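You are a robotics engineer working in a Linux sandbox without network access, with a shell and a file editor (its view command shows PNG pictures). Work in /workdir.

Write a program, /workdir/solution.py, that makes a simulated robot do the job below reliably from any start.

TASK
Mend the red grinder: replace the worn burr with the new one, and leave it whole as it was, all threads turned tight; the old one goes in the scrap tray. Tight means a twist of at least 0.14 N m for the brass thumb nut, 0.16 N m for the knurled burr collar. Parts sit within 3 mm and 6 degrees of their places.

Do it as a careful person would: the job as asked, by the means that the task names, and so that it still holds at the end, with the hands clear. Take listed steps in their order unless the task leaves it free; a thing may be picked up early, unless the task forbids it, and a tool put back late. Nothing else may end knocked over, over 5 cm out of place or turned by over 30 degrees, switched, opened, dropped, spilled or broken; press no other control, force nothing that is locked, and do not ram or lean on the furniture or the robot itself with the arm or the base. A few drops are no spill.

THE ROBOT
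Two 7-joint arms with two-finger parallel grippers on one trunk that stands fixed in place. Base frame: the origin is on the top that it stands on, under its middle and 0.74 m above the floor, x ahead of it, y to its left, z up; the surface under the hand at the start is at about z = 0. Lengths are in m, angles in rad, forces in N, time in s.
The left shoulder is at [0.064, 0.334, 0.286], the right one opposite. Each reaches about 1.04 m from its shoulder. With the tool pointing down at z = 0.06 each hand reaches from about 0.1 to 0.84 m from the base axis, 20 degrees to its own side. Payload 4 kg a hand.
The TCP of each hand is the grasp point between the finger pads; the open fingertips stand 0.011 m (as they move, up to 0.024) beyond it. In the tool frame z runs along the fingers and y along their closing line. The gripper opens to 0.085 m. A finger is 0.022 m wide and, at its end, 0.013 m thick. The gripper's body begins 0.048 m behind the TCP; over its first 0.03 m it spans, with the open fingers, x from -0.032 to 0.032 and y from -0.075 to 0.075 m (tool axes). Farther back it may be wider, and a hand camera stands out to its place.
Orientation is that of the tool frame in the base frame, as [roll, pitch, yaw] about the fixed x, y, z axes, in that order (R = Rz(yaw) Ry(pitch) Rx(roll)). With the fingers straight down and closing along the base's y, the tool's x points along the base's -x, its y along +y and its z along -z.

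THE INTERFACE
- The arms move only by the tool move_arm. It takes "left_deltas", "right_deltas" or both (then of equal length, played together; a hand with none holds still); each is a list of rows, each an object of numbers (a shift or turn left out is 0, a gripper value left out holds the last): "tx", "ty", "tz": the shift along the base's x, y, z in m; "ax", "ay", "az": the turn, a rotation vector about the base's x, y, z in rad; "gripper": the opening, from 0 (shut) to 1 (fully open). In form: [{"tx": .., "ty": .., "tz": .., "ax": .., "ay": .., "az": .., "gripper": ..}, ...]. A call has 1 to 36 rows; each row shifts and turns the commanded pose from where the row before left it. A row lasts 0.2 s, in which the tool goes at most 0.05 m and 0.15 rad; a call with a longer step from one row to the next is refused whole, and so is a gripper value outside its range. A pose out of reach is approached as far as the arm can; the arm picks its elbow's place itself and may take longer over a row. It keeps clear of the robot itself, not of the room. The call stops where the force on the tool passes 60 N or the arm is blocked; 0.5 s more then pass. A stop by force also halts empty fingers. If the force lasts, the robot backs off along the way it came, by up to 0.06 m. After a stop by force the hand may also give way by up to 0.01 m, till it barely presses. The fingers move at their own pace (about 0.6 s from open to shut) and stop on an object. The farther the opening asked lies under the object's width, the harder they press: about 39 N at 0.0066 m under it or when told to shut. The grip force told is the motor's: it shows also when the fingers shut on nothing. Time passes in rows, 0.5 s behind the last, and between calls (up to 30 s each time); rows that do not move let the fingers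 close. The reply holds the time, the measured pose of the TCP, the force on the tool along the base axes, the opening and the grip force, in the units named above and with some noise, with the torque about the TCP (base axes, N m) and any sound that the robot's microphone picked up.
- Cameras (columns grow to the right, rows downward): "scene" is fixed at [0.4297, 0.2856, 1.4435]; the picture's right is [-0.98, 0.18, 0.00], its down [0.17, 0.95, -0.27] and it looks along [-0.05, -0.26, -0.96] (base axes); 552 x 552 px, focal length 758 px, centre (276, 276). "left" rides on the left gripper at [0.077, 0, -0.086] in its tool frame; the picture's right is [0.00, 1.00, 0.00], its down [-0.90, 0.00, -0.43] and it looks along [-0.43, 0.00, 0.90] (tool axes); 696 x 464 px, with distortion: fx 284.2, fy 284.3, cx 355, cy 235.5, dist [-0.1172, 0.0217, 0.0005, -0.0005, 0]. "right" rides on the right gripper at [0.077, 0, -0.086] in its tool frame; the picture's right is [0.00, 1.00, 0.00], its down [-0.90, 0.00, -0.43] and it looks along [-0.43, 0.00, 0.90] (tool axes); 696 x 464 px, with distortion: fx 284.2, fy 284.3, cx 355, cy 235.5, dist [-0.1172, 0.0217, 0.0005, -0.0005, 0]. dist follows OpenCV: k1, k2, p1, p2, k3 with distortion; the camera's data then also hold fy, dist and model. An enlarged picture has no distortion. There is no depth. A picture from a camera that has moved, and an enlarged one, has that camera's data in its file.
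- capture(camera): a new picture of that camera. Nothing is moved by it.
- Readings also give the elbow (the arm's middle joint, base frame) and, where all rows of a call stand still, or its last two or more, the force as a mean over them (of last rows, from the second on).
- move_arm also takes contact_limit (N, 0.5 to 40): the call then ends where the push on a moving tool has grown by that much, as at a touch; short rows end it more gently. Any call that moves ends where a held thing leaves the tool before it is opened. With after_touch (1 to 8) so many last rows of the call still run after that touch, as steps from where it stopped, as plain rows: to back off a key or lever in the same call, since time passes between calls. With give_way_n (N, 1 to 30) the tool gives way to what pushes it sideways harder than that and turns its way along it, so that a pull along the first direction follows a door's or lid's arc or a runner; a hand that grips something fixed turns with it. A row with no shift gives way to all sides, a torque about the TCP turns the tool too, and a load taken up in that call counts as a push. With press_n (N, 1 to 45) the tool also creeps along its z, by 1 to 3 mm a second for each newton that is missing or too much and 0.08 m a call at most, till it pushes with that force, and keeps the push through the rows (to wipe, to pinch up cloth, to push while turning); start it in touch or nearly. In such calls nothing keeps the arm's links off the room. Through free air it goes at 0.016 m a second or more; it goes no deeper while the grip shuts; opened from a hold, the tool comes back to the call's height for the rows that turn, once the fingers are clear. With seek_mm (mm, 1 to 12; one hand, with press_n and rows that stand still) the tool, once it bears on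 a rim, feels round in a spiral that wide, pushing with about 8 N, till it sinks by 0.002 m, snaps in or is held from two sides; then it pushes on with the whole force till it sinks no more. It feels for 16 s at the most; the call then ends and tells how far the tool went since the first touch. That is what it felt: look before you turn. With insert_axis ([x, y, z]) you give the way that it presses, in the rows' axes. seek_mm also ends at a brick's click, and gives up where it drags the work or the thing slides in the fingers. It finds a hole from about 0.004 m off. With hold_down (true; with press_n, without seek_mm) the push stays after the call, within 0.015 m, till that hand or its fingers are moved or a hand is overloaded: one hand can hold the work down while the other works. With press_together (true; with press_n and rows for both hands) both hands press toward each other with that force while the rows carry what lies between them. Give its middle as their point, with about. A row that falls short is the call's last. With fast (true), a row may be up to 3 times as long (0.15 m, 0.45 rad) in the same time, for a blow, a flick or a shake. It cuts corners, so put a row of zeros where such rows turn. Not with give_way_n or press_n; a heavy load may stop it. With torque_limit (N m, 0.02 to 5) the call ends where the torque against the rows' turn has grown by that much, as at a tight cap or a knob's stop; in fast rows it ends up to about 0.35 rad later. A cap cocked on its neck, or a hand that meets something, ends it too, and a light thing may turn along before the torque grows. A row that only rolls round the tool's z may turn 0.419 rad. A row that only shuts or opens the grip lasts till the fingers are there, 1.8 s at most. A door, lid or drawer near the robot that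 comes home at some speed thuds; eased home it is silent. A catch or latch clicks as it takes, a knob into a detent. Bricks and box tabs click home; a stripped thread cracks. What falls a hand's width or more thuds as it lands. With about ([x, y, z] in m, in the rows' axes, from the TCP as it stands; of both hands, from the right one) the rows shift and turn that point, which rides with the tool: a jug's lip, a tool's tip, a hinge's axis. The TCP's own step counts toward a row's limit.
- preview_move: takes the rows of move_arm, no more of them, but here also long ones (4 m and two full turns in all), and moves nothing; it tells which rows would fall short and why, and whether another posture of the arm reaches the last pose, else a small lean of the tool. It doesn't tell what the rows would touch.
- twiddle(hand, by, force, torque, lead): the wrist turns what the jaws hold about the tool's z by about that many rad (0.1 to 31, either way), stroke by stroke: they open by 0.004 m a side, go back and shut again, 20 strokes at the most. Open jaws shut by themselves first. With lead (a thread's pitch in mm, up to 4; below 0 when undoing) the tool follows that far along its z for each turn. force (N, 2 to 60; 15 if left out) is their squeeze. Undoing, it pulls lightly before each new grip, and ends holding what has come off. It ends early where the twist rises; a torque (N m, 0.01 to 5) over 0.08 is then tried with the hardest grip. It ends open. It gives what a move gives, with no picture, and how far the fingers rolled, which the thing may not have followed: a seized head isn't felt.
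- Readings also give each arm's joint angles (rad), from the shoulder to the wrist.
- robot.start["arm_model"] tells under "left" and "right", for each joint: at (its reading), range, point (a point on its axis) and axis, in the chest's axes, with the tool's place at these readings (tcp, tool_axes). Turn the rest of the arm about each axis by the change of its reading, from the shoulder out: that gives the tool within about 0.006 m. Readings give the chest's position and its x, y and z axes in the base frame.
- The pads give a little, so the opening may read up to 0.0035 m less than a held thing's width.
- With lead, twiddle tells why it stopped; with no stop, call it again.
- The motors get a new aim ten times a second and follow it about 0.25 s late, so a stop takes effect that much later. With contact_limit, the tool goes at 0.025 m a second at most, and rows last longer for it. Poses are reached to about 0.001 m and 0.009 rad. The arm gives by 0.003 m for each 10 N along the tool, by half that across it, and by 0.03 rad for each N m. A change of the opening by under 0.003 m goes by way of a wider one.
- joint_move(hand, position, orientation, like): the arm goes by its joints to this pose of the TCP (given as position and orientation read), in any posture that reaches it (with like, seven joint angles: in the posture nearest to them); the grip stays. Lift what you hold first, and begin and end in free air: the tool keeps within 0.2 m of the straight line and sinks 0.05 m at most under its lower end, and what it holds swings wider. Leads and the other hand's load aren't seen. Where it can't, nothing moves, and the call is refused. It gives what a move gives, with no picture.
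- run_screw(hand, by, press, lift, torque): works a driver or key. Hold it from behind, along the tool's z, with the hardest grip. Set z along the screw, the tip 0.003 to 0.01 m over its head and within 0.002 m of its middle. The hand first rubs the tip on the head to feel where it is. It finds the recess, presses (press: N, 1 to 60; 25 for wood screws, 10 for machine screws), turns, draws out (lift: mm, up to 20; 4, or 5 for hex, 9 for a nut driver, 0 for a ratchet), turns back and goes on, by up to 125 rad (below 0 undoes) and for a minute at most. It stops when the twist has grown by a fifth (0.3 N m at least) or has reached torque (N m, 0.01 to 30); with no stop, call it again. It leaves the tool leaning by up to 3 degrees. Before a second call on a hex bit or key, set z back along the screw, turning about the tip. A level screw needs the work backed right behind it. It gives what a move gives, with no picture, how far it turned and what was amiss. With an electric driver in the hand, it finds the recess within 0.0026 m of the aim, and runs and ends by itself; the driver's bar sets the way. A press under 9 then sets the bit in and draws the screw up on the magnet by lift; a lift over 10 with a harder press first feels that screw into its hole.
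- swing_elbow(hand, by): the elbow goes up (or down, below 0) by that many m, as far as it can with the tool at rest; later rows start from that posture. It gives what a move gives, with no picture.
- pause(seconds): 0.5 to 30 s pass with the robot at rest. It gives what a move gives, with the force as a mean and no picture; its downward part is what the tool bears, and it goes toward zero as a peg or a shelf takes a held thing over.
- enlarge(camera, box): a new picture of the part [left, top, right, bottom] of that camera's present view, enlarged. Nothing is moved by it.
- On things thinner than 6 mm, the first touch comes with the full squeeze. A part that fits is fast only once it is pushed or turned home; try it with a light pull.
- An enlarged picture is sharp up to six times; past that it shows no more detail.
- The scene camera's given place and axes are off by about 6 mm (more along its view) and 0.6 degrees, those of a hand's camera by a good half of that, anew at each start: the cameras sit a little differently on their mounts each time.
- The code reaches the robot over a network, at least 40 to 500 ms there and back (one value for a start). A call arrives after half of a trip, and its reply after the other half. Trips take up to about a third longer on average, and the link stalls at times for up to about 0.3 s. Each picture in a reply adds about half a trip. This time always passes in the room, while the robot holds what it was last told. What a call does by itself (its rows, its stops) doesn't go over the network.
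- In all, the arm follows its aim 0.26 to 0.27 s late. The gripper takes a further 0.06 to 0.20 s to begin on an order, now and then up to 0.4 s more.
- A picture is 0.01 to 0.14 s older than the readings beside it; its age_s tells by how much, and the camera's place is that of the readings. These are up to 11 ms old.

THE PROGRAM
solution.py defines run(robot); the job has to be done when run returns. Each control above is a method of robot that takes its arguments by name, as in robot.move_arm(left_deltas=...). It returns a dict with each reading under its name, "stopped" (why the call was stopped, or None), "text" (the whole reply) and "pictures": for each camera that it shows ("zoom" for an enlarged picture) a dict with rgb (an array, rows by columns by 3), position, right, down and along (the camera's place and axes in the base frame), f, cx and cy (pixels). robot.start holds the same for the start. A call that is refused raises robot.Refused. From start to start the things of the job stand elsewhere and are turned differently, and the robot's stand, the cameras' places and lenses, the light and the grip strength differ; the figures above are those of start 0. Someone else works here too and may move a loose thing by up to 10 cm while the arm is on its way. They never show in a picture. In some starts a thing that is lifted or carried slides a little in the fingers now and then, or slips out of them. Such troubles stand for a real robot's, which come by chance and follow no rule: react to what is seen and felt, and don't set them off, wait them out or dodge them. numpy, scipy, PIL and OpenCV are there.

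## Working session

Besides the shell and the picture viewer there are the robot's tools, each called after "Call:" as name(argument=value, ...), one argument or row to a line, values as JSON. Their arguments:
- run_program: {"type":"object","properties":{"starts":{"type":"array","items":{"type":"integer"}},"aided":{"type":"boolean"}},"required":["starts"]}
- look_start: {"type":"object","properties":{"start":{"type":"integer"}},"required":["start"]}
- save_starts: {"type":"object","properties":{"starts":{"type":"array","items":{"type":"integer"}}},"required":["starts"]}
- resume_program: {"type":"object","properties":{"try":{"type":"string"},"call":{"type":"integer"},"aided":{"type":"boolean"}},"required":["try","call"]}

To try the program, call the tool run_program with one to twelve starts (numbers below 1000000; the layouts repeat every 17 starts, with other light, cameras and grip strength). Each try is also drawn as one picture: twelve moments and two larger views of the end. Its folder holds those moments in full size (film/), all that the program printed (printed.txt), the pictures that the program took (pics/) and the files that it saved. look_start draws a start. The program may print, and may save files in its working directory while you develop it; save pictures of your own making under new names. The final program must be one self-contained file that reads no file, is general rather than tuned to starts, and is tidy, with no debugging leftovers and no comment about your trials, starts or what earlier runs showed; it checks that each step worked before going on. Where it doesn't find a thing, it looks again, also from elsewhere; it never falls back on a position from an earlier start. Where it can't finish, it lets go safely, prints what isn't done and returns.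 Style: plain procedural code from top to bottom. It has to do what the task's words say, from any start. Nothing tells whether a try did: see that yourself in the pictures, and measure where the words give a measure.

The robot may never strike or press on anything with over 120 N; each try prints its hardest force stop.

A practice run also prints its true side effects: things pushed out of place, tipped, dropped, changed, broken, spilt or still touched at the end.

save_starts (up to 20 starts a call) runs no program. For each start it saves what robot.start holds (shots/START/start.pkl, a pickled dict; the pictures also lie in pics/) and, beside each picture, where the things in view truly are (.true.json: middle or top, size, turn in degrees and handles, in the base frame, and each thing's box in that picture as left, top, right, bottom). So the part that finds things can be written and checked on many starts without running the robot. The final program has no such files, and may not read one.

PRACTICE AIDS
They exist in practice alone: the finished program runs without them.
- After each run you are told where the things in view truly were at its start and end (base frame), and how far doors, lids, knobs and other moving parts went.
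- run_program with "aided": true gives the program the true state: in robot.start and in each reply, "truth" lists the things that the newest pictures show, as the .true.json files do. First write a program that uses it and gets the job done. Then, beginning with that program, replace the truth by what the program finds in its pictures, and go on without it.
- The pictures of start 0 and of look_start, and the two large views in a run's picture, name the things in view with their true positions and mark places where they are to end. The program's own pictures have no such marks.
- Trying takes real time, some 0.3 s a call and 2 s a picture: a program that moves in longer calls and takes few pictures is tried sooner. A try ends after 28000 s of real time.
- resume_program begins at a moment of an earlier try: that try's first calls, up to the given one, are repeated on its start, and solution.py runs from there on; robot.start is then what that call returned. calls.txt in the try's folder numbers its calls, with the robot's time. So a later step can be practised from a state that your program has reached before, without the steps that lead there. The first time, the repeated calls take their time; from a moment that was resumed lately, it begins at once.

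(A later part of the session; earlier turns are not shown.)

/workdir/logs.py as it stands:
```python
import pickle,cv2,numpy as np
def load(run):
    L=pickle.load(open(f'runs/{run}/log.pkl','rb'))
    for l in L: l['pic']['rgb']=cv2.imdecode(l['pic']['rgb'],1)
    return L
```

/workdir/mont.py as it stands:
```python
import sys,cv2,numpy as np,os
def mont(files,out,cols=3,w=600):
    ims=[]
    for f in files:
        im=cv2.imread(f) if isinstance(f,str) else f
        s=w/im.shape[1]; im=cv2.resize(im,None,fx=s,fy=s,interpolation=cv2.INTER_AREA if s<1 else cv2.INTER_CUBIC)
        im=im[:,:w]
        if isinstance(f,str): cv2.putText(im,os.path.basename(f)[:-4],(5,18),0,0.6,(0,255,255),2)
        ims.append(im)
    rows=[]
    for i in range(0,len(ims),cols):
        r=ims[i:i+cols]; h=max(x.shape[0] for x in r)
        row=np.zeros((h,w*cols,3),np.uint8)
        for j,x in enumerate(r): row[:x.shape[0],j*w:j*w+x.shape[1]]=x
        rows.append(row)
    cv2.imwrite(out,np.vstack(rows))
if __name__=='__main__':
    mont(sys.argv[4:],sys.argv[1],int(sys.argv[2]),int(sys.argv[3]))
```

View /workdir/v/a.png

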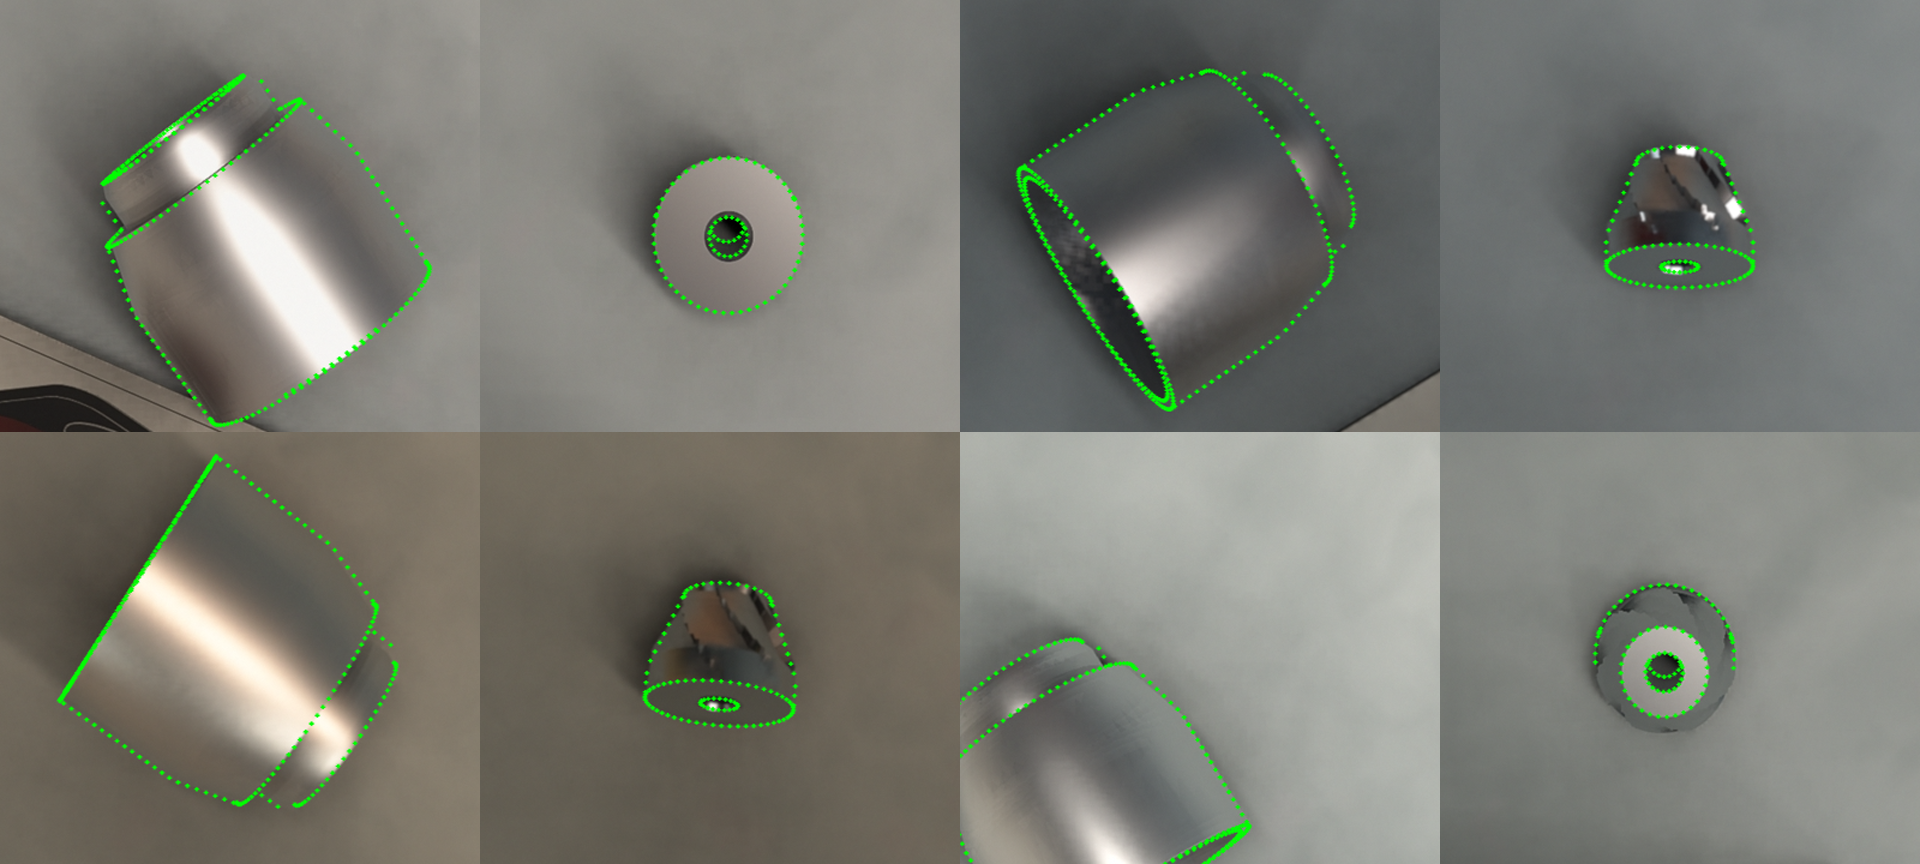

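```bash
cd /workdir && cat > vis.py <<'E'
import numpy as np, cv2
from scipy.spatial.transform import Rotation
UP=np.array([0.,0,1])
def solid(profile,rims,rests=()):
    profile=np.array(profile,float)
    inside=np.zeros((800,280),np.uint8)
    cv2.fillPoly(inside,[np.round(profile*4).astype(np.int32)],1)
    return dict(profile=profile/1000,rims=rims,rests=rests,inside=cv2.erode(inside,np.ones((5,5),np.uint8))>0,radius=profile[:,0].max()/1000,height=profile[:,1].max()/1000)
SOLIDS=dict(
 funnel=solid([(16.9,0),(19,0),(20.6,4),(20.6,11),(25,11),(30,27),(30,56),(27.7,56),(27.7,28),(16.5,9)],[0,1,4,6,7],[(90,0.030),(73,0.029)]),
 collar=solid([(23.5,0),(29,0),(30,1.5),(30,64.5),(29,66),(22.5,66),(19,56),(14,33),(23.5,13)],[0,1,4,5],[(90,0.030)]),
 nut=solid([(3,0),(7,0),(7,3),(10.3,3),(10.3,13),(9.1,15),(0,15),(0,12),(3,12)],[0,1,3,5],[(90,0.0104)]),
 burr=solid([(5.6,0),(17,0),(17,6.5),(10,24),(4.3,24),(4.3,1.3)],[0,1,3,4],[(115,0.014)]),
 plate=solid([(0,130),(39.8,130),(39.8,140),(23,140),(23,149),(20.9,152),(4,152),(4,174),(3,174),(3,185),(2.4,186),(0,186)],[2,3,5,10]),
)
def project(pic,points):
    q=(points-pic['eye'])@pic['axes']
    xy=q[...,:2]/np.maximum(q[...,2:],1e-3)
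    if 'dist' in pic:
        r2=np.minimum((xy**2).sum(-1,keepdims=True),9)
        xy=xy*(1+pic['dist'][0]*r2+pic['dist'][1]*r2**2)
    return xy*pic['f']+[pic['cx'],pic['cy']]
def mounted(pic,mount):
    axes=np.column_stack([pic['right'],pic['down'],pic['along']])
    return dict(pic,eye=pic['position']+axes@mount[:3],axes=axes@Rotation.from_rotvec(mount[3:]).as_matrix())
def unit(v): return v/np.maximum(np.linalg.norm(v,axis=-1,keepdims=True),1e-9)
def pixel_size(pic,point): return (point-pic['eye'])@pic['axes'][:,2]/pic['f']
def in_view(pic,points):
    uv=project(pic,points)
    seen=((uv>2)&(uv<np.array(pic['rgb'].shape[1::-1])-3)).all(-1)
    eye=(pic['eye']-pic['tcp'])@pic['tool']; q=(points-pic['tcp'])@pic['tool']
    for x in (0.013,0,-0.013):
        t=(eye[0]-x)/np.maximum(eye[0]-q[...,0],1e-6)
        y=np.abs(eye[1]+t*(q[...,1]-eye[1]))-pic['opening']/2; z=eye[2]+t*(q[...,2]-eye[2])
        seen&=~((t<1)&((z<-0.028)|(z<0.026-1.6*pic['opening']**2)&(y>-0.001)&(y<0.016+np.maximum(0,0.005-z))))
    return seen
def hidden(points,eye,bodies):
    rays=points[:,None]+unit(eye-points)[:,None]*np.arange(0.001,0.13,0.0012)[:,None]
    out=np.zeros(len(points),bool)
    for name,foot,axis in bodies:
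        h=(rays-foot)@axis
        r=np.sqrt(np.abs(((rays-foot)**2).sum(-1)-h*h))
        out|=(SOLIDS[name]['inside'][np.clip(h*4000+0.5,0,799).astype(int),np.clip(r*4000+0.5,0,279).astype(int)]&(h>0)).any(1)
    return out
def outline(pic,bodies,others=()):
    points,tangents=[],[]
    for name,foot,axis in bodies:
        profile=SOLIDS[name]['profile']; step=0.001+SOLIDS[name]['radius']/25
        height=(pic['eye']-foot)@axis
        side=pic['eye']-foot-height*axis
        e1=unit(side); e2=np.cross(axis,e1); side=np.linalg.norm(side)
        faces=np.roll(profile,-1,0)-profile
        for i,(r,h) in enumerate(profile):
            a=np.linspace(0,2*np.pi,int(2*np.pi*r/step),endpoint=False)[:,None]
            before,after=[dh*(side*np.cos(a[:,0])-r)-dr*(height-h) for dr,dh in (faces[i-1],faces[i])]
            if i not in SOLIDS[name]['rims']: a=a[(before*after<0)&(faces[i-1,0]*faces[i,1]>faces[i-1,1]*faces[i,0])]
            else: a=a[(before>0)|(after>0)]
            points.append(foot+h*axis+r*(np.cos(a)*e1+np.sin(a)*e2)); tangents.append(np.cos(a)*e2-np.sin(a)*e1)
            dr,dh=faces[i]
            c=(r+dr/dh*(height-h))/side if dh>step and r>0 else 1
            for s in (-1,1) if abs(c)<1 else ():
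                e=c*e1+s*np.sqrt(1-c*c)*e2
                t=(np.arange(int(dh/step))[:,None]+0.5)/int(dh/step)
                points.append(foot+(h+t*dh)*axis+(r+t*dr)*e); tangents.append(unit(dh*axis+dr*e)+0*t)
    points,tangents=np.vstack(points),np.vstack(tangents)
    seen=in_view(pic,points)&~hidden(points,pic['eye'],[*bodies,*others])
    return points[seen],tangents[seen]
def normals(pic,points,tangents):
    uv=project(pic,points)
    t=unit(project(pic,points+1e-4*tangents)-uv)
    return uv,t[:,::-1]*[1,-1]
def sample(image,uv):
    uv=uv.astype(np.float32)
    return cv2.remap(image,uv[...,0],uv[...,1],cv2.INTER_LINEAR)
def prepare(pic,blur=1.3):
    image=cv2.GaussianBlur(pic['rgb'].astype(np.float32),(0,0),blur)
    gx,gy=cv2.Sobel(image,-1,1,0,scale=0.125),cv2.Sobel(image,-1,0,1,scale=0.125)
    floor=max(2.2*np.median(np.sqrt(gx**2+gy**2).max(2)),0.35)
    edge=cv2.Canny((gx*100).astype(np.int16),(gy*100).astype(np.int16),100*floor,160*floor,L2gradient=True)>0
    way=np.dstack([(gx*gx-gy*gy).sum(2),(2*gx*gy).sum(2)])
    return dict(pic,gx=gx,gy=gy,floor=floor,ways=(unit(way)*edge[...,None]).astype(np.float32))
def spread(pic,point,tolerance):
    sigma=max(1.0,tolerance/pixel_size(pic,point))
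    field=cv2.GaussianBlur(pic['ways'],(0,0),sigma)*(2.5*sigma)
    return (field/np.maximum(np.linalg.norm(field,axis=2,keepdims=True),1)).astype(np.float32)
def support(pic,field,points,tangents,shifts):
    _,n=normals(pic,points,tangents)
    way=np.column_stack([n[:,0]**2-n[:,1]**2,2*n[:,0]*n[:,1]])
    return (sample(field,project(pic,points+shifts[:,None]))*way).sum(2).mean(1)
def trace(pic,points,tangents,reach):
    uv,n=normals(pic,points,tangents)
    reach=max(2.5,reach/pixel_size(pic,points[0]))
    steps=np.linspace(-reach,reach,41)
    line=uv[:,None]+n[:,None]*steps[:,None]
    gx,gy=sample(pic['gx'],line),sample(pic['gy'],line)
    across=np.linalg.norm(gx*n[:,:1,None]+gy*n[:,1:,None],axis=2)
    along=np.linalg.norm(gy*n[:,:1,None]-gx*n[:,1:,None],axis=2)
    peak=(across>=np.roll(across,1,1))&(across>=np.roll(across,-1,1))&(across>1.5*pic['floor'])&(across>2*along)
    peak[:,[0,-1]]=False
    merit=peak*np.sqrt(across)*np.exp(-1.5*(steps/reach)**2)
    found=merit.max(1)>0
    return points[found],(uv+n*steps[merit.argmax(1)][:,None])[found],n[found]
def misses(pic,points,uv,n): return ((project(pic,points)-uv)*n).sum(1)*pixel_size(pic,points)
def adjust(residual,x,slack):
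    for _ in range(6):
        miss=residual(x)
        slope=np.column_stack([(residual(x+1e-5*e)-miss)/1e-5 for e in np.eye(len(x))])
        weight=1/(1+(miss/0.0003)**2)/0.0008**2
        x=x-np.linalg.solve(slope.T@(weight[:,None]*slope)+np.diag(slack**-2),slope.T@(weight*miss)+x/slack**2)
    return x
def grid(reach,step,heights=(0,)):
    a=np.arange(-round(reach/step),round(reach/step)+1)*step
    return np.array([(x,y,z) for x in a for y in a if x*x+y*y<=reach*reach*1.05 for z in heights])
def middle(body): return body[1]+body[2]*SOLIDS[body[0]]['height']/2
def refine(pic,bodies,slack,others,reach):
    pivot=middle(bodies[0]); x=np.zeros(6)
    def moved(x):
        turn=Rotation.from_rotvec(x[3:])
        return [(name,turn.apply(foot-pivot)+pivot+x[:3],turn.apply(axis)) for name,foot,axis in bodies]
    for reach in (reach,max(0.6*reach,0.0007),0.0006):
        points,tangents=outline(pic,moved(x),others)
        if len(points)<20: break
        points,uv,n=trace(pic,points,tangents,reach)
        if len(points)<10: break
        local=Rotation.from_rotvec(-x[3:]).apply(points-pivot-x[:3])
        x=adjust(lambda x:misses(pic,Rotation.from_rotvec(x[3:]).apply(local)+pivot+x[:3],uv,n),x,np.array(slack))
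    return moved(x)
def locate(pic,guesses,shifts,step,slack,others=()):
    field=spread(pic,middle(guesses[0][0]),0.55*step); ranked=[]
    for bodies in guesses:
        points,tangents=outline(pic,bodies,others)
        if len(points)<20: continue
        thin=1+len(points)//150
        scores=support(pic,field,points[::thin],tangents[::thin],shifts)
        ranked.append(((scores.max()-0.25)*len(points),[(name,foot+shifts[scores.argmax()],axis) for name,foot,axis in bodies]))
    field=spread(pic,middle(guesses[0][0]),0.0004); best=(-np.inf,0.0,guesses[0][0]); 
    for _,bodies in sorted(ranked,key=lambda r:-r[0])[:5]:
        bodies=refine(pic,bodies,slack,others,max(step,0.001))
        points,tangents=outline(pic,bodies,others)
        if len(points)<20: continue
        score=support(pic,field,points,tangents,np.zeros((1,3)))[0]
        if (score-0.25)*len(points)>best[0]: best=((score-0.25)*len(points),score,bodies[0])
    return best[2],best[1]
def rest_poses(name,point):
    height=SOLIDS[name]['height']
    poses=[(UP,height/2),(-UP,height/2)]
    for tilt,lift in SOLIDS[name]['rests']:
        s,c=np.sin(np.radians(tilt)),np.cos(np.radians(tilt))
        poses+=[(np.array([s*np.cos(a),s*np.sin(a),c]),lift) for a in np.arange(24)*np.pi/12]
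    return [[(name,point+lift*UP-axis*height/2,axis)] for axis,lift in poses]
def draw(pic,points,colour=(0,255,0),im=None):
    im=pic['rgb'][:,:,::-1].copy() if im is None else im
    for u,v in project(pic,points): cv2.circle(im,(int(u*16),int(v*16)),20,colour,-1,16,4)
    return im
E
cat > dat.py <<'E'
from vis import *
from logs import load
from mont import mont
import pickle,time
M=pickle.load(open('mounts.pkl','rb'))
R9=['009_start4','009_start2','009_start12']; R11=[f'011_start{s}' for s in (0,3,5,6,7,8,9,10,11,13,14,15)]
FULL=dict(funnel='bean funnel',collar='knurled burr collar',nut='brass thumb nut',burr='new burr',worn='worn burr')
def pic(l,run,**k): return dict(mounted(prepare(l['pic'],**k),M[run][:6]),tcp=l['at'],tool=l['R'],opening=l['opening'])
def tilt(b): return round(float(np.degrees(np.arccos(np.clip(b[2][2],-1,1)))),1)
E
cat > t6.py <<'E'
from dat import *
rng=np.random.default_rng(0)
for run in R11:
    L=load(run); out=[]; t0=time.time()
    off=np.r_[M[run][8:10]-L[3]['truth']['brass thumb nut']['centre'][:2],0]
    for i,name in ((13,'funnel'),(14,'funnel'),(17,'burr'),(21,'burr'),(22,'burr')):
        t=L[i]['truth'][FULL[name]]; c=np.array(t['centre'])+off; q=pic(L[i],run)
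        b,s=locate(q,rest_poses(name,np.r_[c[:2]+rng.uniform(-.01,.01,2),0]),grid(0.02,0.002),0.002,[0.003,0.003,0.001,0.03,0.03,0.3])
        out.append(f"{s:.2f} {t['tilt']}/{tilt(b):.0f} {np.round(1000*(middle(b)-c),1)}")
    print(run[9:],' | '.join(out),'%.1fs'%(time.time()-t0))
E
python3 t6.py
```

```text
0 0.70 90/90 [-0.9 -0.1 -0.2] | 0.38 90/75 [-18.2  -6.5  -0.9] | 0.91 0/0 [-0.6 -0.2  0.1] | 0.85 180/179 [-0.5 -0.8 -0. ] | 0.87 180/180 [-0.1 -1.  -0. ] 2.9s
3 0.76 73/72 [-0.4  0.2 -0.2] | 0.77 73/73 [ 0.3  1.1 -0.3] | 0.89 0/0 [0.2 0.6 0. ] | 0.64 115/115 [-0.9  0.6  0. ] | 0.52 115/114 [-0.4  1.8 -0.1] 2.8s
5 0.36 90/88 [-15.6 -18.   -0. ] | 0.56 90/90 [ 0.3 -0.7  0.3] | 0.90 0/0 [0.2 0.1 0.2] | 0.63 115/115 [ 1.1 -0.3 -0.1] | 0.62 115/115 [ 1.  -1.   0.1] 3.1s
6 0.85 180/180 [-0.4 -0.  -0. ] | 0.92 180/180 [-0.2  0.5  0. ] | 0.87 0/0 [-0.2 -0.  -0.1] | 0.85 0/0 [-0.4 -0.8 -0. ] | 0.79 0/2 [-0.8 -0.6  0. ] 2.8s
7 0.90 180/180 [-0.2 -0.3  0. ] | 0.92 180/180 [-0.1 -0.3  0. ] | 0.75 0/1 [ 0.  -0.7 -0. ] | 0.83 0/0 [-0.5  0.3  0. ] | 0.80 0/1 [-0.5  0.4 -0. ] 3.3s
8 0.87 0/1 [-0.8 -0.8 -0. ] | 0.91 0/0 [-0.8 -0.   0.1] | 0.85 0/1 [ 0.2 -0.1 -0.1] | 0.85 0/0 [-0.2  0.8  0. ] | 0.82 0/0 [-0.6  1.   0. ] 2.8s
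9 0.91 0/0 [ 0.2 -0.1  0. ] | 0.89 0/1 [ 0.   0.1 -0. ] | 0.80 0/0 [0.5 0.3 0. ] | 0.84 0/0 [-0.2  0.   0. ] | 0.82 0/0 [-0.1  0.3 -0. ] 3.0s
10 0.78 73/73 [ 0.1  0.5 -0.1] | 0.80 73/73 [ 0.5  0.2 -0.1] | 0.90 0/0 [ 0.3 -0.   0.1] | 0.87 0/0 [-0.1  0.  -0. ] | 0.83 0/0 [ 0.4 -0.2  0. ] 3.0s
11 0.32 90/73 [-4.2  0.3 -1. ] | 0.54 90/89 [ 0.4 -2.1  0.4] | 0.89 0/0 [ 0.9 -0.3  0. ] | 0.86 0/0 [ 0.2 -0.  -0. ] | 0.84 0/0 [ 0.5  0.1 -0. ] 3.2s
13 0.82 73/73 [ 0.8  0.4 -0.1] | 0.67 73/73 [0.4 0.2 0.3] | 0.87 0/0 [-0.   0.5  0. ] | 0.78 0/1 [-0.4 -0.1 -0. ] | 0.81 0/0 [-0.7 -0.4 -0. ] 3.0s
14 0.89 180/180 [-0.5 -0.1  0. ] | 0.88 180/180 [-0.7  0.7  0. ] | 0.87 0/0 [-0.5  0.1 -0.1] | 0.84 0/0 [-1.1 -0.3 -0. ] | 0.80 0/0 [-1.2  0.6 -0. ] 3.1s
15 0.77 73/73 [-0.2 -0.4 -0.2] | 0.80 73/73 [ 0.1 -0.6 -0.1] | 0.89 0/0 [-0.9  0.2  0.1] | 0.86 0/0 [-0.1 -0.5 -0. ] | 0.83 0/0 [-0.2 -0.2 -0. ] 2.8s
```

```bash
cd /workdir && sed -i "s/for a in np.arange(24)\*np.pi\/12\]/for a in np.arange(0,2*np.pi,0.0027\/SOLIDS[name]['radius'])]/" vis.py && python3 t6.py | cut -c1-75 && cat > t7.py <<'E'
from dat import *
FULL['worn']='worn burr'
SEAT=dict(funnel=0.195,collar=0.14,nut=0.176,burr=0.152,worn=0.152)
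for run in R9:
    L=load(run); g=np.r_[M[run][8:10],0]; off=g-np.r_[L[3]['truth']['brass thumb nut']['centre'][:2],0]
    print(run)
    for i,l in enumerate(L):
        if 'dist' in l['pic'] or l['tag']=='cal': continue
        q=pic(l,run); T={k:np.array(l['truth'][v]['centre'])+off for k,v in FULL.items() if v in l['truth']}
        S=lambda k: 'burr' if k=='worn' else k
        body=lambda k:(S(k),T[k]-UP*SOLIDS[S(k)]['height']/2,UP)
        held=[k for k in T if np.linalg.norm(T[k]-l['at'])<0.04 and abs(l['opening']-2*SOLIDS[S(k)]['radius'])<0.003]
        held=sorted(held,key=lambda k:np.linalg.norm(T[k]-l['at']))[:1]
        on=[k for k in T if np.linalg.norm(T[k][:2]-g[:2])<0.004 and abs(body(k)[1][2]-SEAT[k])<0.002 and k not in held]
        s=f"{i} {l['tag']} z={l['at'][2]:.3f} "
        near=np.linalg.norm(l['at'][:2]-g[:2])<0.02
        stack=[('plate',g,UP)]+[(S(k),g+UP*SEAT[k],UP) for k in on]
        if held:
            k=held[0]; b,sc=locate(q,[[body(k)]],grid(0.003,0.001,np.arange(-0.008,0.0061,0.001)),0.001,[0.002,0.002,0.004,0.03,0.03,0.01],stack if near else ())
            s+=f"held {k} {sc:.2f} err {np.round(1000*(middle(b)-T[k]),1)} tilt {tilt(b)} tool {np.round(1000*(middle(b)-l['at'])@l['R'],1)} "
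        if near:
            b,sc=locate(q,[stack],grid(0.01,0.001),0.001,[0.003,0.003,0.0005,0.003,0.003,0.01],[body(k) for k in held])
            s+=f"| axis {sc:.2f} n={len(outline(q,stack,[body(k) for k in held])[0])} {np.round(1000*(b[1]-g),1)}"
            if not held and on:
                k=max(on,key=lambda k:SEAT[k]+SOLIDS[S(k)]['height'])
                b2,sc=locate(q,[[(S(k),np.r_[b[1][:2],SEAT[k]],UP)]],grid(0.002,0.001,np.arange(-0.002,0.012,0.001)),0.001,[0.0005,0.0005,0.004,0.03,0.03,0.01],[x for x in stack if x[0]!=S(k)])
                s+=f" | top {k} {sc:.2f} {np.round(1000*(b2[1]-np.r_[b[1][:2],SEAT[k]]),1)} {tilt(b2)}"
        elif not held:
            k=min(T,key=lambda k:np.linalg.norm(T[k][:2]-l['at'][:2]))
            b,sc=locate(q,rest_poses(S(k),np.r_[T[k][:2],0.004*(k=='worn')]),grid(0.02,0.002),0.002,[0.003,0.003,0.001,0.03,0.03,0.3])
            s+=f"table {k} {sc:.2f} err {np.round(1000*(middle(b)-T[k]),1)} tilt {tilt(b)}"
        print(s)
E
python3 t7.py
```

```text
0 0.70 90/90 [-0.9 -0.1 -0.2] | 0.42 90/74 [ -8.6 -11.4  -1. ] | 0.91 0/0 [
3 0.76 73/72 [-0.4  0.2 -0.2] | 0.77 73/73 [ 0.2  1.  -0. ] | 0.89 0/0 [0.2
5 0.75 90/90 [ 0.  -0.2  0.1] | 0.63 90/89 [-0.  -0.5 -0. ] | 0.90 0/0 [0.2
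6 0.85 180/180 [-0.4 -0.  -0. ] | 0.92 180/180 [-0.2  0.5  0. ] | 0.87 0/0 
7 0.90 180/180 [-0.2 -0.3  0. ] | 0.92 180/180 [-0.1 -0.3  0. ] | 0.75 0/1 
8 0.87 0/1 [-0.8 -0.8 -0. ] | 0.91 0/0 [-0.8 -0.   0.1] | 0.85 0/1 [ 0.2 -0
9 0.91 0/0 [ 0.2 -0.1  0. ] | 0.89 0/1 [ 0.   0.1 -0. ] | 0.80 0/0 [0.5 0.3
10 0.78 73/73 [ 0.1  0.5 -0.1] | 0.80 73/73 [ 0.5  0.2 -0.1] | 0.90 0/0 [ 0
11 0.73 90/90 [-0.2 -0.6  0.2] | 0.66 90/90 [-0.  -0.9 -0.1] | 0.89 0/0 [ 0
13 0.82 73/73 [ 0.8  0.4 -0.1] | 0.76 73/73 [ 0.4  0.2 -0.1] | 0.87 0/0 [-0
14 0.89 180/180 [-0.5 -0.1  0. ] | 0.88 180/180 [-0.7  0.7  0. ] | 0.87 0/0
15 0.77 73/73 [-0.2 -0.4 -0.2] | 0.80 73/73 [ 0.1 -0.6 -0.2] | 0.89 0/0 [-0
009_start4
10 gripped z=0.243 held funnel 0.81 err [-0.  0. -0.] tilt 0.0 tool [ 1.5 -1.3 20.2] | axis 0.66 n=132 [ 0.2  0.1 -0.1]
13 placed z=0.119 table funnel 0.84 err [-0.2  0.5  0. ] tilt 0.4
14 above z=0.245 | axis 0.68 n=491 [ 0.2 -0.3 -0.2] | top collar 0.74 [ 0.1  0.  -0.3] 0.1
15 lifted z=0.234 held collar 0.68 err [-0.4 -0.4 -0. ] tilt 0.3 tool [ 0.6  0.4 22.9] | axis 0.71 n=40 [-0.3 -0.4 -0. ]
18 placed z=0.127 table collar 0.80 err [-0.7  0.2 -0.1] tilt 0.1
19 above z=0.250 | axis 0.73 n=368 [ 0.2 -0.2 -0.1] | top nut 0.77 [ 0.1 -0.1 -0.1] 0.2
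20 lifted z=0.243 held nut 0.87 err [ 0.9  0.  -1.6] tilt 0.3 tool [-0.9  0.8 22.6] | axis 0.00 n=10 [0. 0. 0.]
23 placed z=0.075 table nut 0.94 err [ 0.5 -0.2 -0.5] tilt 0.7
24 above z=0.225 | axis 0.83 n=322 [-0.5  0.   0.1] | top worn 0.91 [ 0.  -0.2 -0.1] 0.4
25 spindle z=0.220 held worn 0.77 err [-0.5  0.2 -0.1] tilt 0.3 tool [-0.   0.7 13.3] | axis 0.71 n=194 [-0.3 -0.1  0.2]
28 placed z=0.089 table worn 0.94 err [-0.2  0.1  0. ] tilt 0.4
30 hover z=0.073 table burr 0.82 err [-0.1  0.3 -0. ] tilt 0.5
31 gripped z=0.024 held burr 0.83 err [-0.   0.1 -0.2] tilt 0.3 tool [-0.5  0.6 12.4] 
32 before z=0.226 held burr 0.80 err [-0.   0.1 -0.3] tilt 0.4 tool [ 0.6  0.4 12.8] | axis 0.00 n=8 [0. 0. 0.]
33 seated z=0.176 held burr 0.73 err [-0.5  0.2 -0.5] tilt 0.4 tool [ 0.4  0.4 13. ] | axis 0.55 n=44 [-0.5  0.2 -0. ]
34 done z=0.231 | axis 0.80 n=326 [-0.4 -0.2  0.1] | top burr 0.85 [ 0.   0.3 -0.9] 0.2
36 hover z=0.063 table nut 0.90 err [ 0.5 -0.4 -0.6] tilt 0.6
37 gripped z=0.024 held nut 0.69 err [ 0.7  0.4 -0.7] tilt 0.5 tool [-0.  -1.7 17.1] 
38 before z=0.225 held nut 0.89 err [ 0.1 -0.4 -1.4] tilt 0.2 tool [-1.   0.3 17.7] | axis 0.60 n=103 [-0.7 -0.4  0. ]
39 seated z=0.209 held nut 0.85 err [-0.5 -0.6 -0.1] tilt 0.3 tool [-0.1  0.6 17.1] | axis 0.57 n=65 [-0.8 -0.5 -0.1]
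40 done z=0.251 | axis 0.73 n=372 [-0.7  0.1  0.2] | top nut 0.78 [ 0.9 -0.1  1.5] 0.5
42 hover z=0.117 table collar 0.79 err [-0.6  0.2 -0.1] tilt 0.1
43 gripped z=0.055 held collar 0.77 err [-0.9  0.  -0.3] tilt 0.1 tool [-0.1  0.5 22.5] 
44 before z=0.260 held collar 0.75 err [ 0.   0.  -0.7] tilt 0.3 tool [-1.1  0.5 22.4] | axis 0.53 n=35 [-0.6 -0.3 -0. ]
45 seated z=0.198 held collar 0.69 err [-0.8 -0.3 -0.3] tilt 0.1 tool [-1.1  0.5 22.7] | axis 0.74 n=107 [-1.  -0.3 -0.2]
46 done z=0.246 | axis 0.70 n=489 [-0.8 -0.2 -0.2] | top collar 0.84 [ 0.2 -0.1 -0.3] 0.2
48 hover z=0.105 table funnel 0.82 err [-0.1  0.2 -0.1] tilt 0.4
49 gripped z=0.048 held funnel 0.81 err [ 0.  -0.   0.1] tilt 0.2 tool [ 0.3 -1.5 19.8] 
50 before z=0.269 held funnel 0.78 err [-0.4  0.5 -0.2] tilt 0.1 tool [ 1.3  0.6 19.9] | axis 0.50 n=228 [-0.8  0.1 -0.1]
51 seated z=0.243 held funnel 0.77 err [-0.2  0.7 -0.2] tilt 0.1 tool [ 0.9  0.7 19.9] | axis 0.67 n=127 [-0.9 -0.3  0. ]
009_start2
10 gripped z=0.243 held funnel 0.81 err [ 1.3 -0.1  0.1] tilt 0.3 tool [-0.8  0.6 19.5] | axis 0.59 n=133 [ 0.1 -0.5  0. ]
13 placed z=0.115 table funnel 0.87 err [ 0.2 -0.5 -0.5] tilt 72.6
14 above z=0.246 | axis 0.68 n=508 [-0.2 -0.  -0.2] | top collar 0.77 [ 0.2 -0.2 -0.1] 0.2
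15 lifted z=0.236 held collar 0.77 err [ 0.3 -0.4 -1.4] tilt 0.3 tool [-0.  -0.8 21.1] | axis 0.62 n=75 [-0.1 -0.3 -0.3]
18 placed z=0.127 table collar 0.75 err [ 1.1 -0.3 -0. ] tilt 0.1
19 above z=0.251 | axis 0.74 n=391 [-0.1 -0.3 -0.5] | top nut 0.75 [-0.1  0.9 -1.9] 0.6
20 lifted z=0.245 held nut 0.88 err [ 1.2 -1.  -1.2] tilt 0.3 tool [-0.1 -1.3 23.2] | axis 0.00 n=14 [0. 0. 0.]
23 placed z=0.075 table nut 0.89 err [ 0.5 -0.4 -0.5] tilt 0.6
24 above z=0.223 | axis 0.85 n=326 [-0.1 -0.2 -0. ] | top worn 0.91 [0.1 0.  0. ] 0.3
25 spindle z=0.219 held worn 0.78 err [0.6 0.3 0.4] tilt 0.4 tool [-0.6 -1.1 12.9] | axis 0.72 n=202 [ 0.1 -0.1  0.1]
28 placed z=0.088 table worn 0.93 err [ 0.6 -0.2  0.1] tilt 0.3
30 hover z=0.072 table burr 0.83 err [ 0.8  0.2 -0. ] tilt 0.5
31 gripped z=0.025 held burr 0.89 err [ 0.1 -0.2 -0.3] tilt 0.2 tool [ 0.8 -1.2 13.4] 
32 before z=0.226 held burr 0.79 err [ 0.2 -0.3 -0.4] tilt 0.2 tool [ 0.2 -1.4 13.5] | axis 0.00 n=11 [0. 0. 0.]
33 seated z=0.177 held burr 0.75 err [ 0.6  0.  -0.4] tilt 0.3 tool [-0.2 -1.1 13.5] | axis 0.52 n=40 [ 0.   0.  -0.1]
34 done z=0.231 | axis 0.80 n=331 [0.1 0.2 0.1] | top burr 0.83 [-0.7 -0.7 -1.3] 0.4
36 hover z=0.064 table nut 0.88 err [ 0.5 -0.2 -0.6] tilt 0.7
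37 gripped z=0.026 held nut 0.84 err [ 0.3 -0.9 -1.1] tilt 0.6 tool [-0.4 -1.4 18.7] 
38 before z=0.226 held nut 0.89 err [ 1.2 -0.9 -1.1] tilt 0.3 tool [ 0.3 -0.8 20.1] | axis 0.70 n=126 [-0.2 -0.4 -0. ]
39 seated z=0.212 held nut 0.80 err [ 1.1 -0.9 -1.8] tilt 0.4 tool [-0.3 -0.8 20.4] | axis 0.70 n=80 [-0.2 -0.1 -0.2]
40 seated z=0.209 held nut 0.78 err [ 0.3 -0.6 -1.5] tilt 0.4 tool [ 0.  -1.1 20.2] | axis 0.63 n=67 [-0.3 -0.2 -0.2]
41 done z=0.251 | axis 0.75 n=394 [-0.  -0.3 -0.1] | top nut 0.84 [1.1 0.  0.8] 1.2
43 hover z=0.114 table collar 0.77 err [ 0.9 -0.7 -0.1] tilt 0.2
44 gripped z=0.055 held collar 0.67 err [ 0.9  0.7 -0.2] tilt 0.2 tool [-0.6 -0.3 22. ] 
45 before z=0.261 held collar 0.76 err [ 0.3 -1.  -0.4] tilt 0.2 tool [ 1.1 -1.2 22.2] | axis 0.63 n=53 [-0.6 -0.2 -0.1]
46 seated z=0.198 held collar 0.78 err [ 0.  -0.5 -0.6] tilt 0.3 tool [ 1.2 -0.8 22.6] | axis 0.69 n=118 [ 0.  -0.5 -0.4]
47 done z=0.245 | axis 0.72 n=507 [-0.5 -0.1 -0.5] | top collar 0.84 [ 0.   0.  -0.5] 0.2
49 hover z=0.107 table funnel 0.79 err [ 0.  -0.5 -0.4] tilt 72.6
50 gripped z=0.049 held funnel 0.07 err [ 3.  -0.2  4.3] tilt 0.7 tool [ 1.4  2.  15.3] 
51 before z=0.267 held funnel 0.08 err [-0.2 -3.3  6. ] tilt 0.8 tool [-1.2  0.3 13.5] | axis 0.08 n=228 [ 5.8  6.1 -0. ]
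52 seated z=0.250 held funnel 0.09 err [-0.1 -2.7  6.2] tilt 0.4 tool [-1.3  0.2 12.9] | axis 0.15 n=167 [6.9 1.  0. ]
53 seated z=0.251 held funnel 0.07 err [ 0.8 -1.8  3.4] tilt 0.3 tool [ 1.2  0.7 15.4] | axis 0.15 n=165 [-9.7  3.7  0. ]
009_start12
10 gripped z=0.243 held funnel 0.83 err [-0.2  1.1  0. ] tilt 0.1 tool [ 0.3  0.9 19.8] | axis 0.58 n=139 [-0.3 -0.1 -0.2]
13 placed z=0.117 table funnel 0.82 err [-0.5  0.6  0. ] tilt 0.1
14 above z=0.247 | axis 0.66 n=490 [-0.5 -0.1 -0.3] | top collar 0.75 [ 0.1  0.2 -0.6] 0.3
15 lifted z=0.235 held collar 0.67 err [ 0.2  1.2 -0.5] tilt 0.1 tool [ 2.1 -0.3 24.2] | axis 0.76 n=38 [ 0.1  0.1 -0.1]
18 placed z=0.126 table collar 0.72 err [-0.8  0.5  0. ] tilt 0.1
19 above z=0.251 | axis 0.70 n=363 [-0.6 -0.1 -0.4] | top nut 0.70 [ 0.1 -0.   0.9] 0.1
20 lifted z=0.243 held nut 0.90 err [ 0.1  1.  -0.7] tilt 0.4 tool [ 0.5 -0.1 20.4] | axis 0.00 n=8 [0. 0. 0.]
23 placed z=0.075 table nut 0.86 err [ 0.1  0.9 -0.5] tilt 0.5
24 above z=0.225 | axis 0.85 n=321 [-0.   0.   0.1] | top worn 0.89 [-0.1  0.1 -0.4] 0.2
25 spindle z=0.220 held worn 0.77 err [-0.5  0.8  0.1] tilt 0.2 tool [-0.4 -0.3 12.2] | axis 0.69 n=198 [0.  0.1 0.2]
28 placed z=0.089 table worn 0.92 err [0.2 0.3 0.1] tilt 0.2
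30 hover z=0.074 table burr 0.87 err [-0.6  0.1  0. ] tilt 0.2
31 gripped z=0.025 held burr 0.81 err [-0.3  1.2  0.1] tilt 0.4 tool [-0.4 -0.8 12.6] 
32 before z=0.222 | axis 0.00 n=6 [0. 0. 0.]
```

```bash
cd /workdir && cat > t8.py <<'E'
from dat import *
for run in R9[:2]:
    L=load(run)
    p=L[0]['pic']; A=np.column_stack([p['right'],p['down'],p['along']]); off=(p['position']-L[0]['at'])@L[0]['R']; B=L[0]['R'].T@A
    print(run,off,np.round(B,4).tolist())
    s=''
    for i,l in enumerate(L):
        p=l['pic']; A=np.column_stack([p['right'],p['down'],p['along']]); R=A@B.T; t=p['position']-R@off
        s+=f"{i}{l['tag'][:4]} {np.round(1000*(t-l['at'])@R,1)} "
    print(s)
for i in range(17):
    s=pickle.load(open(f'shots/{i}/start.pkl','rb')); p=s['pictures']['right']; R=Rotation.from_euler('xyz',s['right_orientation']).as_matrix()
    print(i,np.round((p['position']-s['right_position'])@R,4),np.round(p['along']@R,3),np.round(np.array(s['arm_model']['right'][0]['point'] if isinstance(s['arm_model']['right'],list) else s['arm_model']['right']['joints'][0]['point'])+s['chest position'],3),s['chest position'])
print(s.keys()); print(s['arm_model']['right'])
E
python3 t8.py
```

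```text
009_start4 [ 0.07723421  0.00036441 -0.08615651] [[0.003, -0.9034, -0.429], [1.0, 0.0021, 0.0028], [-0.0016, -0.429, 0.9033]]
0surv [-0.  0. -0.] 1surv [-0.6  0.3 -0.5] 2cal [-1.   0.5  0.3] 3cal [-1.   0.5  0.4] 4cal [ 0.3 -0.1 -0.3] 5cal [ 0.3 -0.1 -0.4] 6cal [-0.3 -1.7 -0.1] 7cal [-0.3 -1.7 -0.1] 8cal [-0.2 -1.6 -0.6] 9cal [-0.3 -1.5 -0.6] 10grip [-0.2 -1.6 -0.1] 11carr [-1.4 -1.6  0.2] 12plac [-0.8 -1.7  0.1] 13plac [-0.9 -1.7  0.2] 14abov [-0.4 -2.  -0.4] 15lift [-1.1  0.   0.1] 16carr [-1.4  0.5 -0.2] 17plac [-0.7 -0.   0.3] 18plac [-0.7 -0.1  0.4] 19abov [-0.8 -1.8 -0.6] 20lift [-1.2  0.2  0.1] 21carr [-0.1 -1.5 -0.1] 22plac [-0.5 -1.7  0.2] 23plac [-0.5 -1.7  0.5] 24abov [ 0.3 -0.  -0.3] 25spin [0.  0.2 0.2] 26carr [-0.4  0.3 -0.1] 27plac [-0.1  0.1  0.6] 28plac [-0.  -0.1  0.7] 29high [-1.   0.2 -0. ] 30hove [-0.9  0.6  0.1] 31grip [-0.9  0.2 -0.3] 32befo [ 0.3 -0.  -0.1] 33seat [ 0.4 -0.1 -0. ] 34done [ 0.5 -0.   0.4] 35high [-0.3 -1.5 -0.6] 36hove [-0.2 -1.   0.1] 37grip [-0.7 -1.8 -0.3] 38befo [-1.4 -0.2  0.1] 39seat [-1.1  0.2 -0. ] 40done [ 0.1 -1.5  0.3] 41high [-1.2  0.3  0. ] 42hove [-1.1  0.5 -0.4] 43grip [-0.4  0.1 -0.1] 44befo [-1.3  0.2 -0.1] 45seat [-1.4  0.1  0.1] 46done [-1.2  0.2 -0.3] 47high [-1.  -1.7 -0.4] 48hove [-0.6 -1.6 -0.7] 49grip [-0.6 -1.9 -0. ] 50befo [0.1 0.3 0. ] 51seat [-0.1  0.4 -0.1] 52end [ 0.2  0.1 -0. ] 
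009_start2 [ 0.07680022 -0.00113533 -0.08599934] [[0.0008, -0.9026, -0.4307], [1.0, 0.0005, 0.001], [-0.0007, -0.4307, 0.9025]]
0surv [-0.  0. -0.] 1surv [ 0.1 -0.  -0.3] 2cal [ 0.8  0.4 -0.1] 3cal [ 0.8  0.4 -0.1] 4cal [-0.8  0.4 -0.2] 5cal [-0.8  0.4 -0.2] 6cal [-0.8  1.9 -0.1] 7cal [-0.8  1.9 -0.1] 8cal [-0.9  2.2 -0.4] 9cal [-0.9  2.1 -0.4] 10grip [-0.5  2.  -0.2] 11carr [ 0.6  0.3 -0.2] 12plac [-0.3  0.9  0.2] 13plac [-0.4  1.   0.4] 14abov [0.1 2.5 0.5] 15lift [0.7 0.6 0.5] 16carr [-0.9  0.9  0.6] 17plac [-0.6  1.9  0.5] 18plac [-0.7  2.   0.7] 19abov [ 0.1  2.3 -0.5] 20lift [ 0.7  0.2 -0. ] 21carr [ 0.2 -0.1  0.1] 22plac [-0.   0.5  0.1] 23plac [-0.   0.4  0.2] 24abov [-0.3  0.1 -0.4] 25spin [-0.4  0.3  0. ] 26carr [ 0.  -0.2  0.1] 27plac [ 0.  -0.   0.1] 28plac [-0.1 -0.   0.2] 29high [-0.   0.1 -0.7] 30hove [ 0.3 -0.  -0.5] 31grip [ 0.3  0.2 -0. ] 32befo [-0.2 -0.1 -0. ] 33seat [-0.5  0.2 -0.1] 34done [-0.2 -0.  -0. ] 35high [ 0.6 -0.  -1. ] 36hove [1.1 0.6 0.2] 37grip [ 0.   0.2 -0.1] 38befo [ 1.3  0.5 -0.3] 39seat [ 0.9  0.6 -0. ] 40seat [0.8 0.2 0.1] 41done [-0.9  1.4 -0.1] 42high [-0.7  1.2 -0.1] 43hove [-1.6  1.3 -0.2] 44grip [-0.8  1.1 -0.3] 45befo [ 0.9  0.2 -0.2] 46seat [0.9 0.5 0.2] 47done [0.4 0.6 0.4] 48high [ 0.9  0.1 -0.2] 49hove [0.5 0.2 0. ] 50grip [0.4 0.6 0. ] 51befo [-0.4 -0.1 -0.5] 52seat [-0.4 -0.5 -0.2] 53seat [-0.   0.3 -0.2] 54end [-0.5  0.4 -0.4] Traceback (most recent call last):
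  File "/workdir/t8.py", line 13, in <module>
    print(i,np.round((p['position']-s['right_position'])@R,4),np.round(p['along']@R,3),np.round(np.array(s['arm_model']['right'][0]['point'] if isinstance(s['arm_model']['right'],list) else s['arm_model']['right']['joints'][0]['point'])+s['chest position'],3),s['chest position'])
                                                                                                                                                                                              ~~~~~~~~~~~~~~~~~~~~~~~^^^^^^^^^^
KeyError: 'joints'
```

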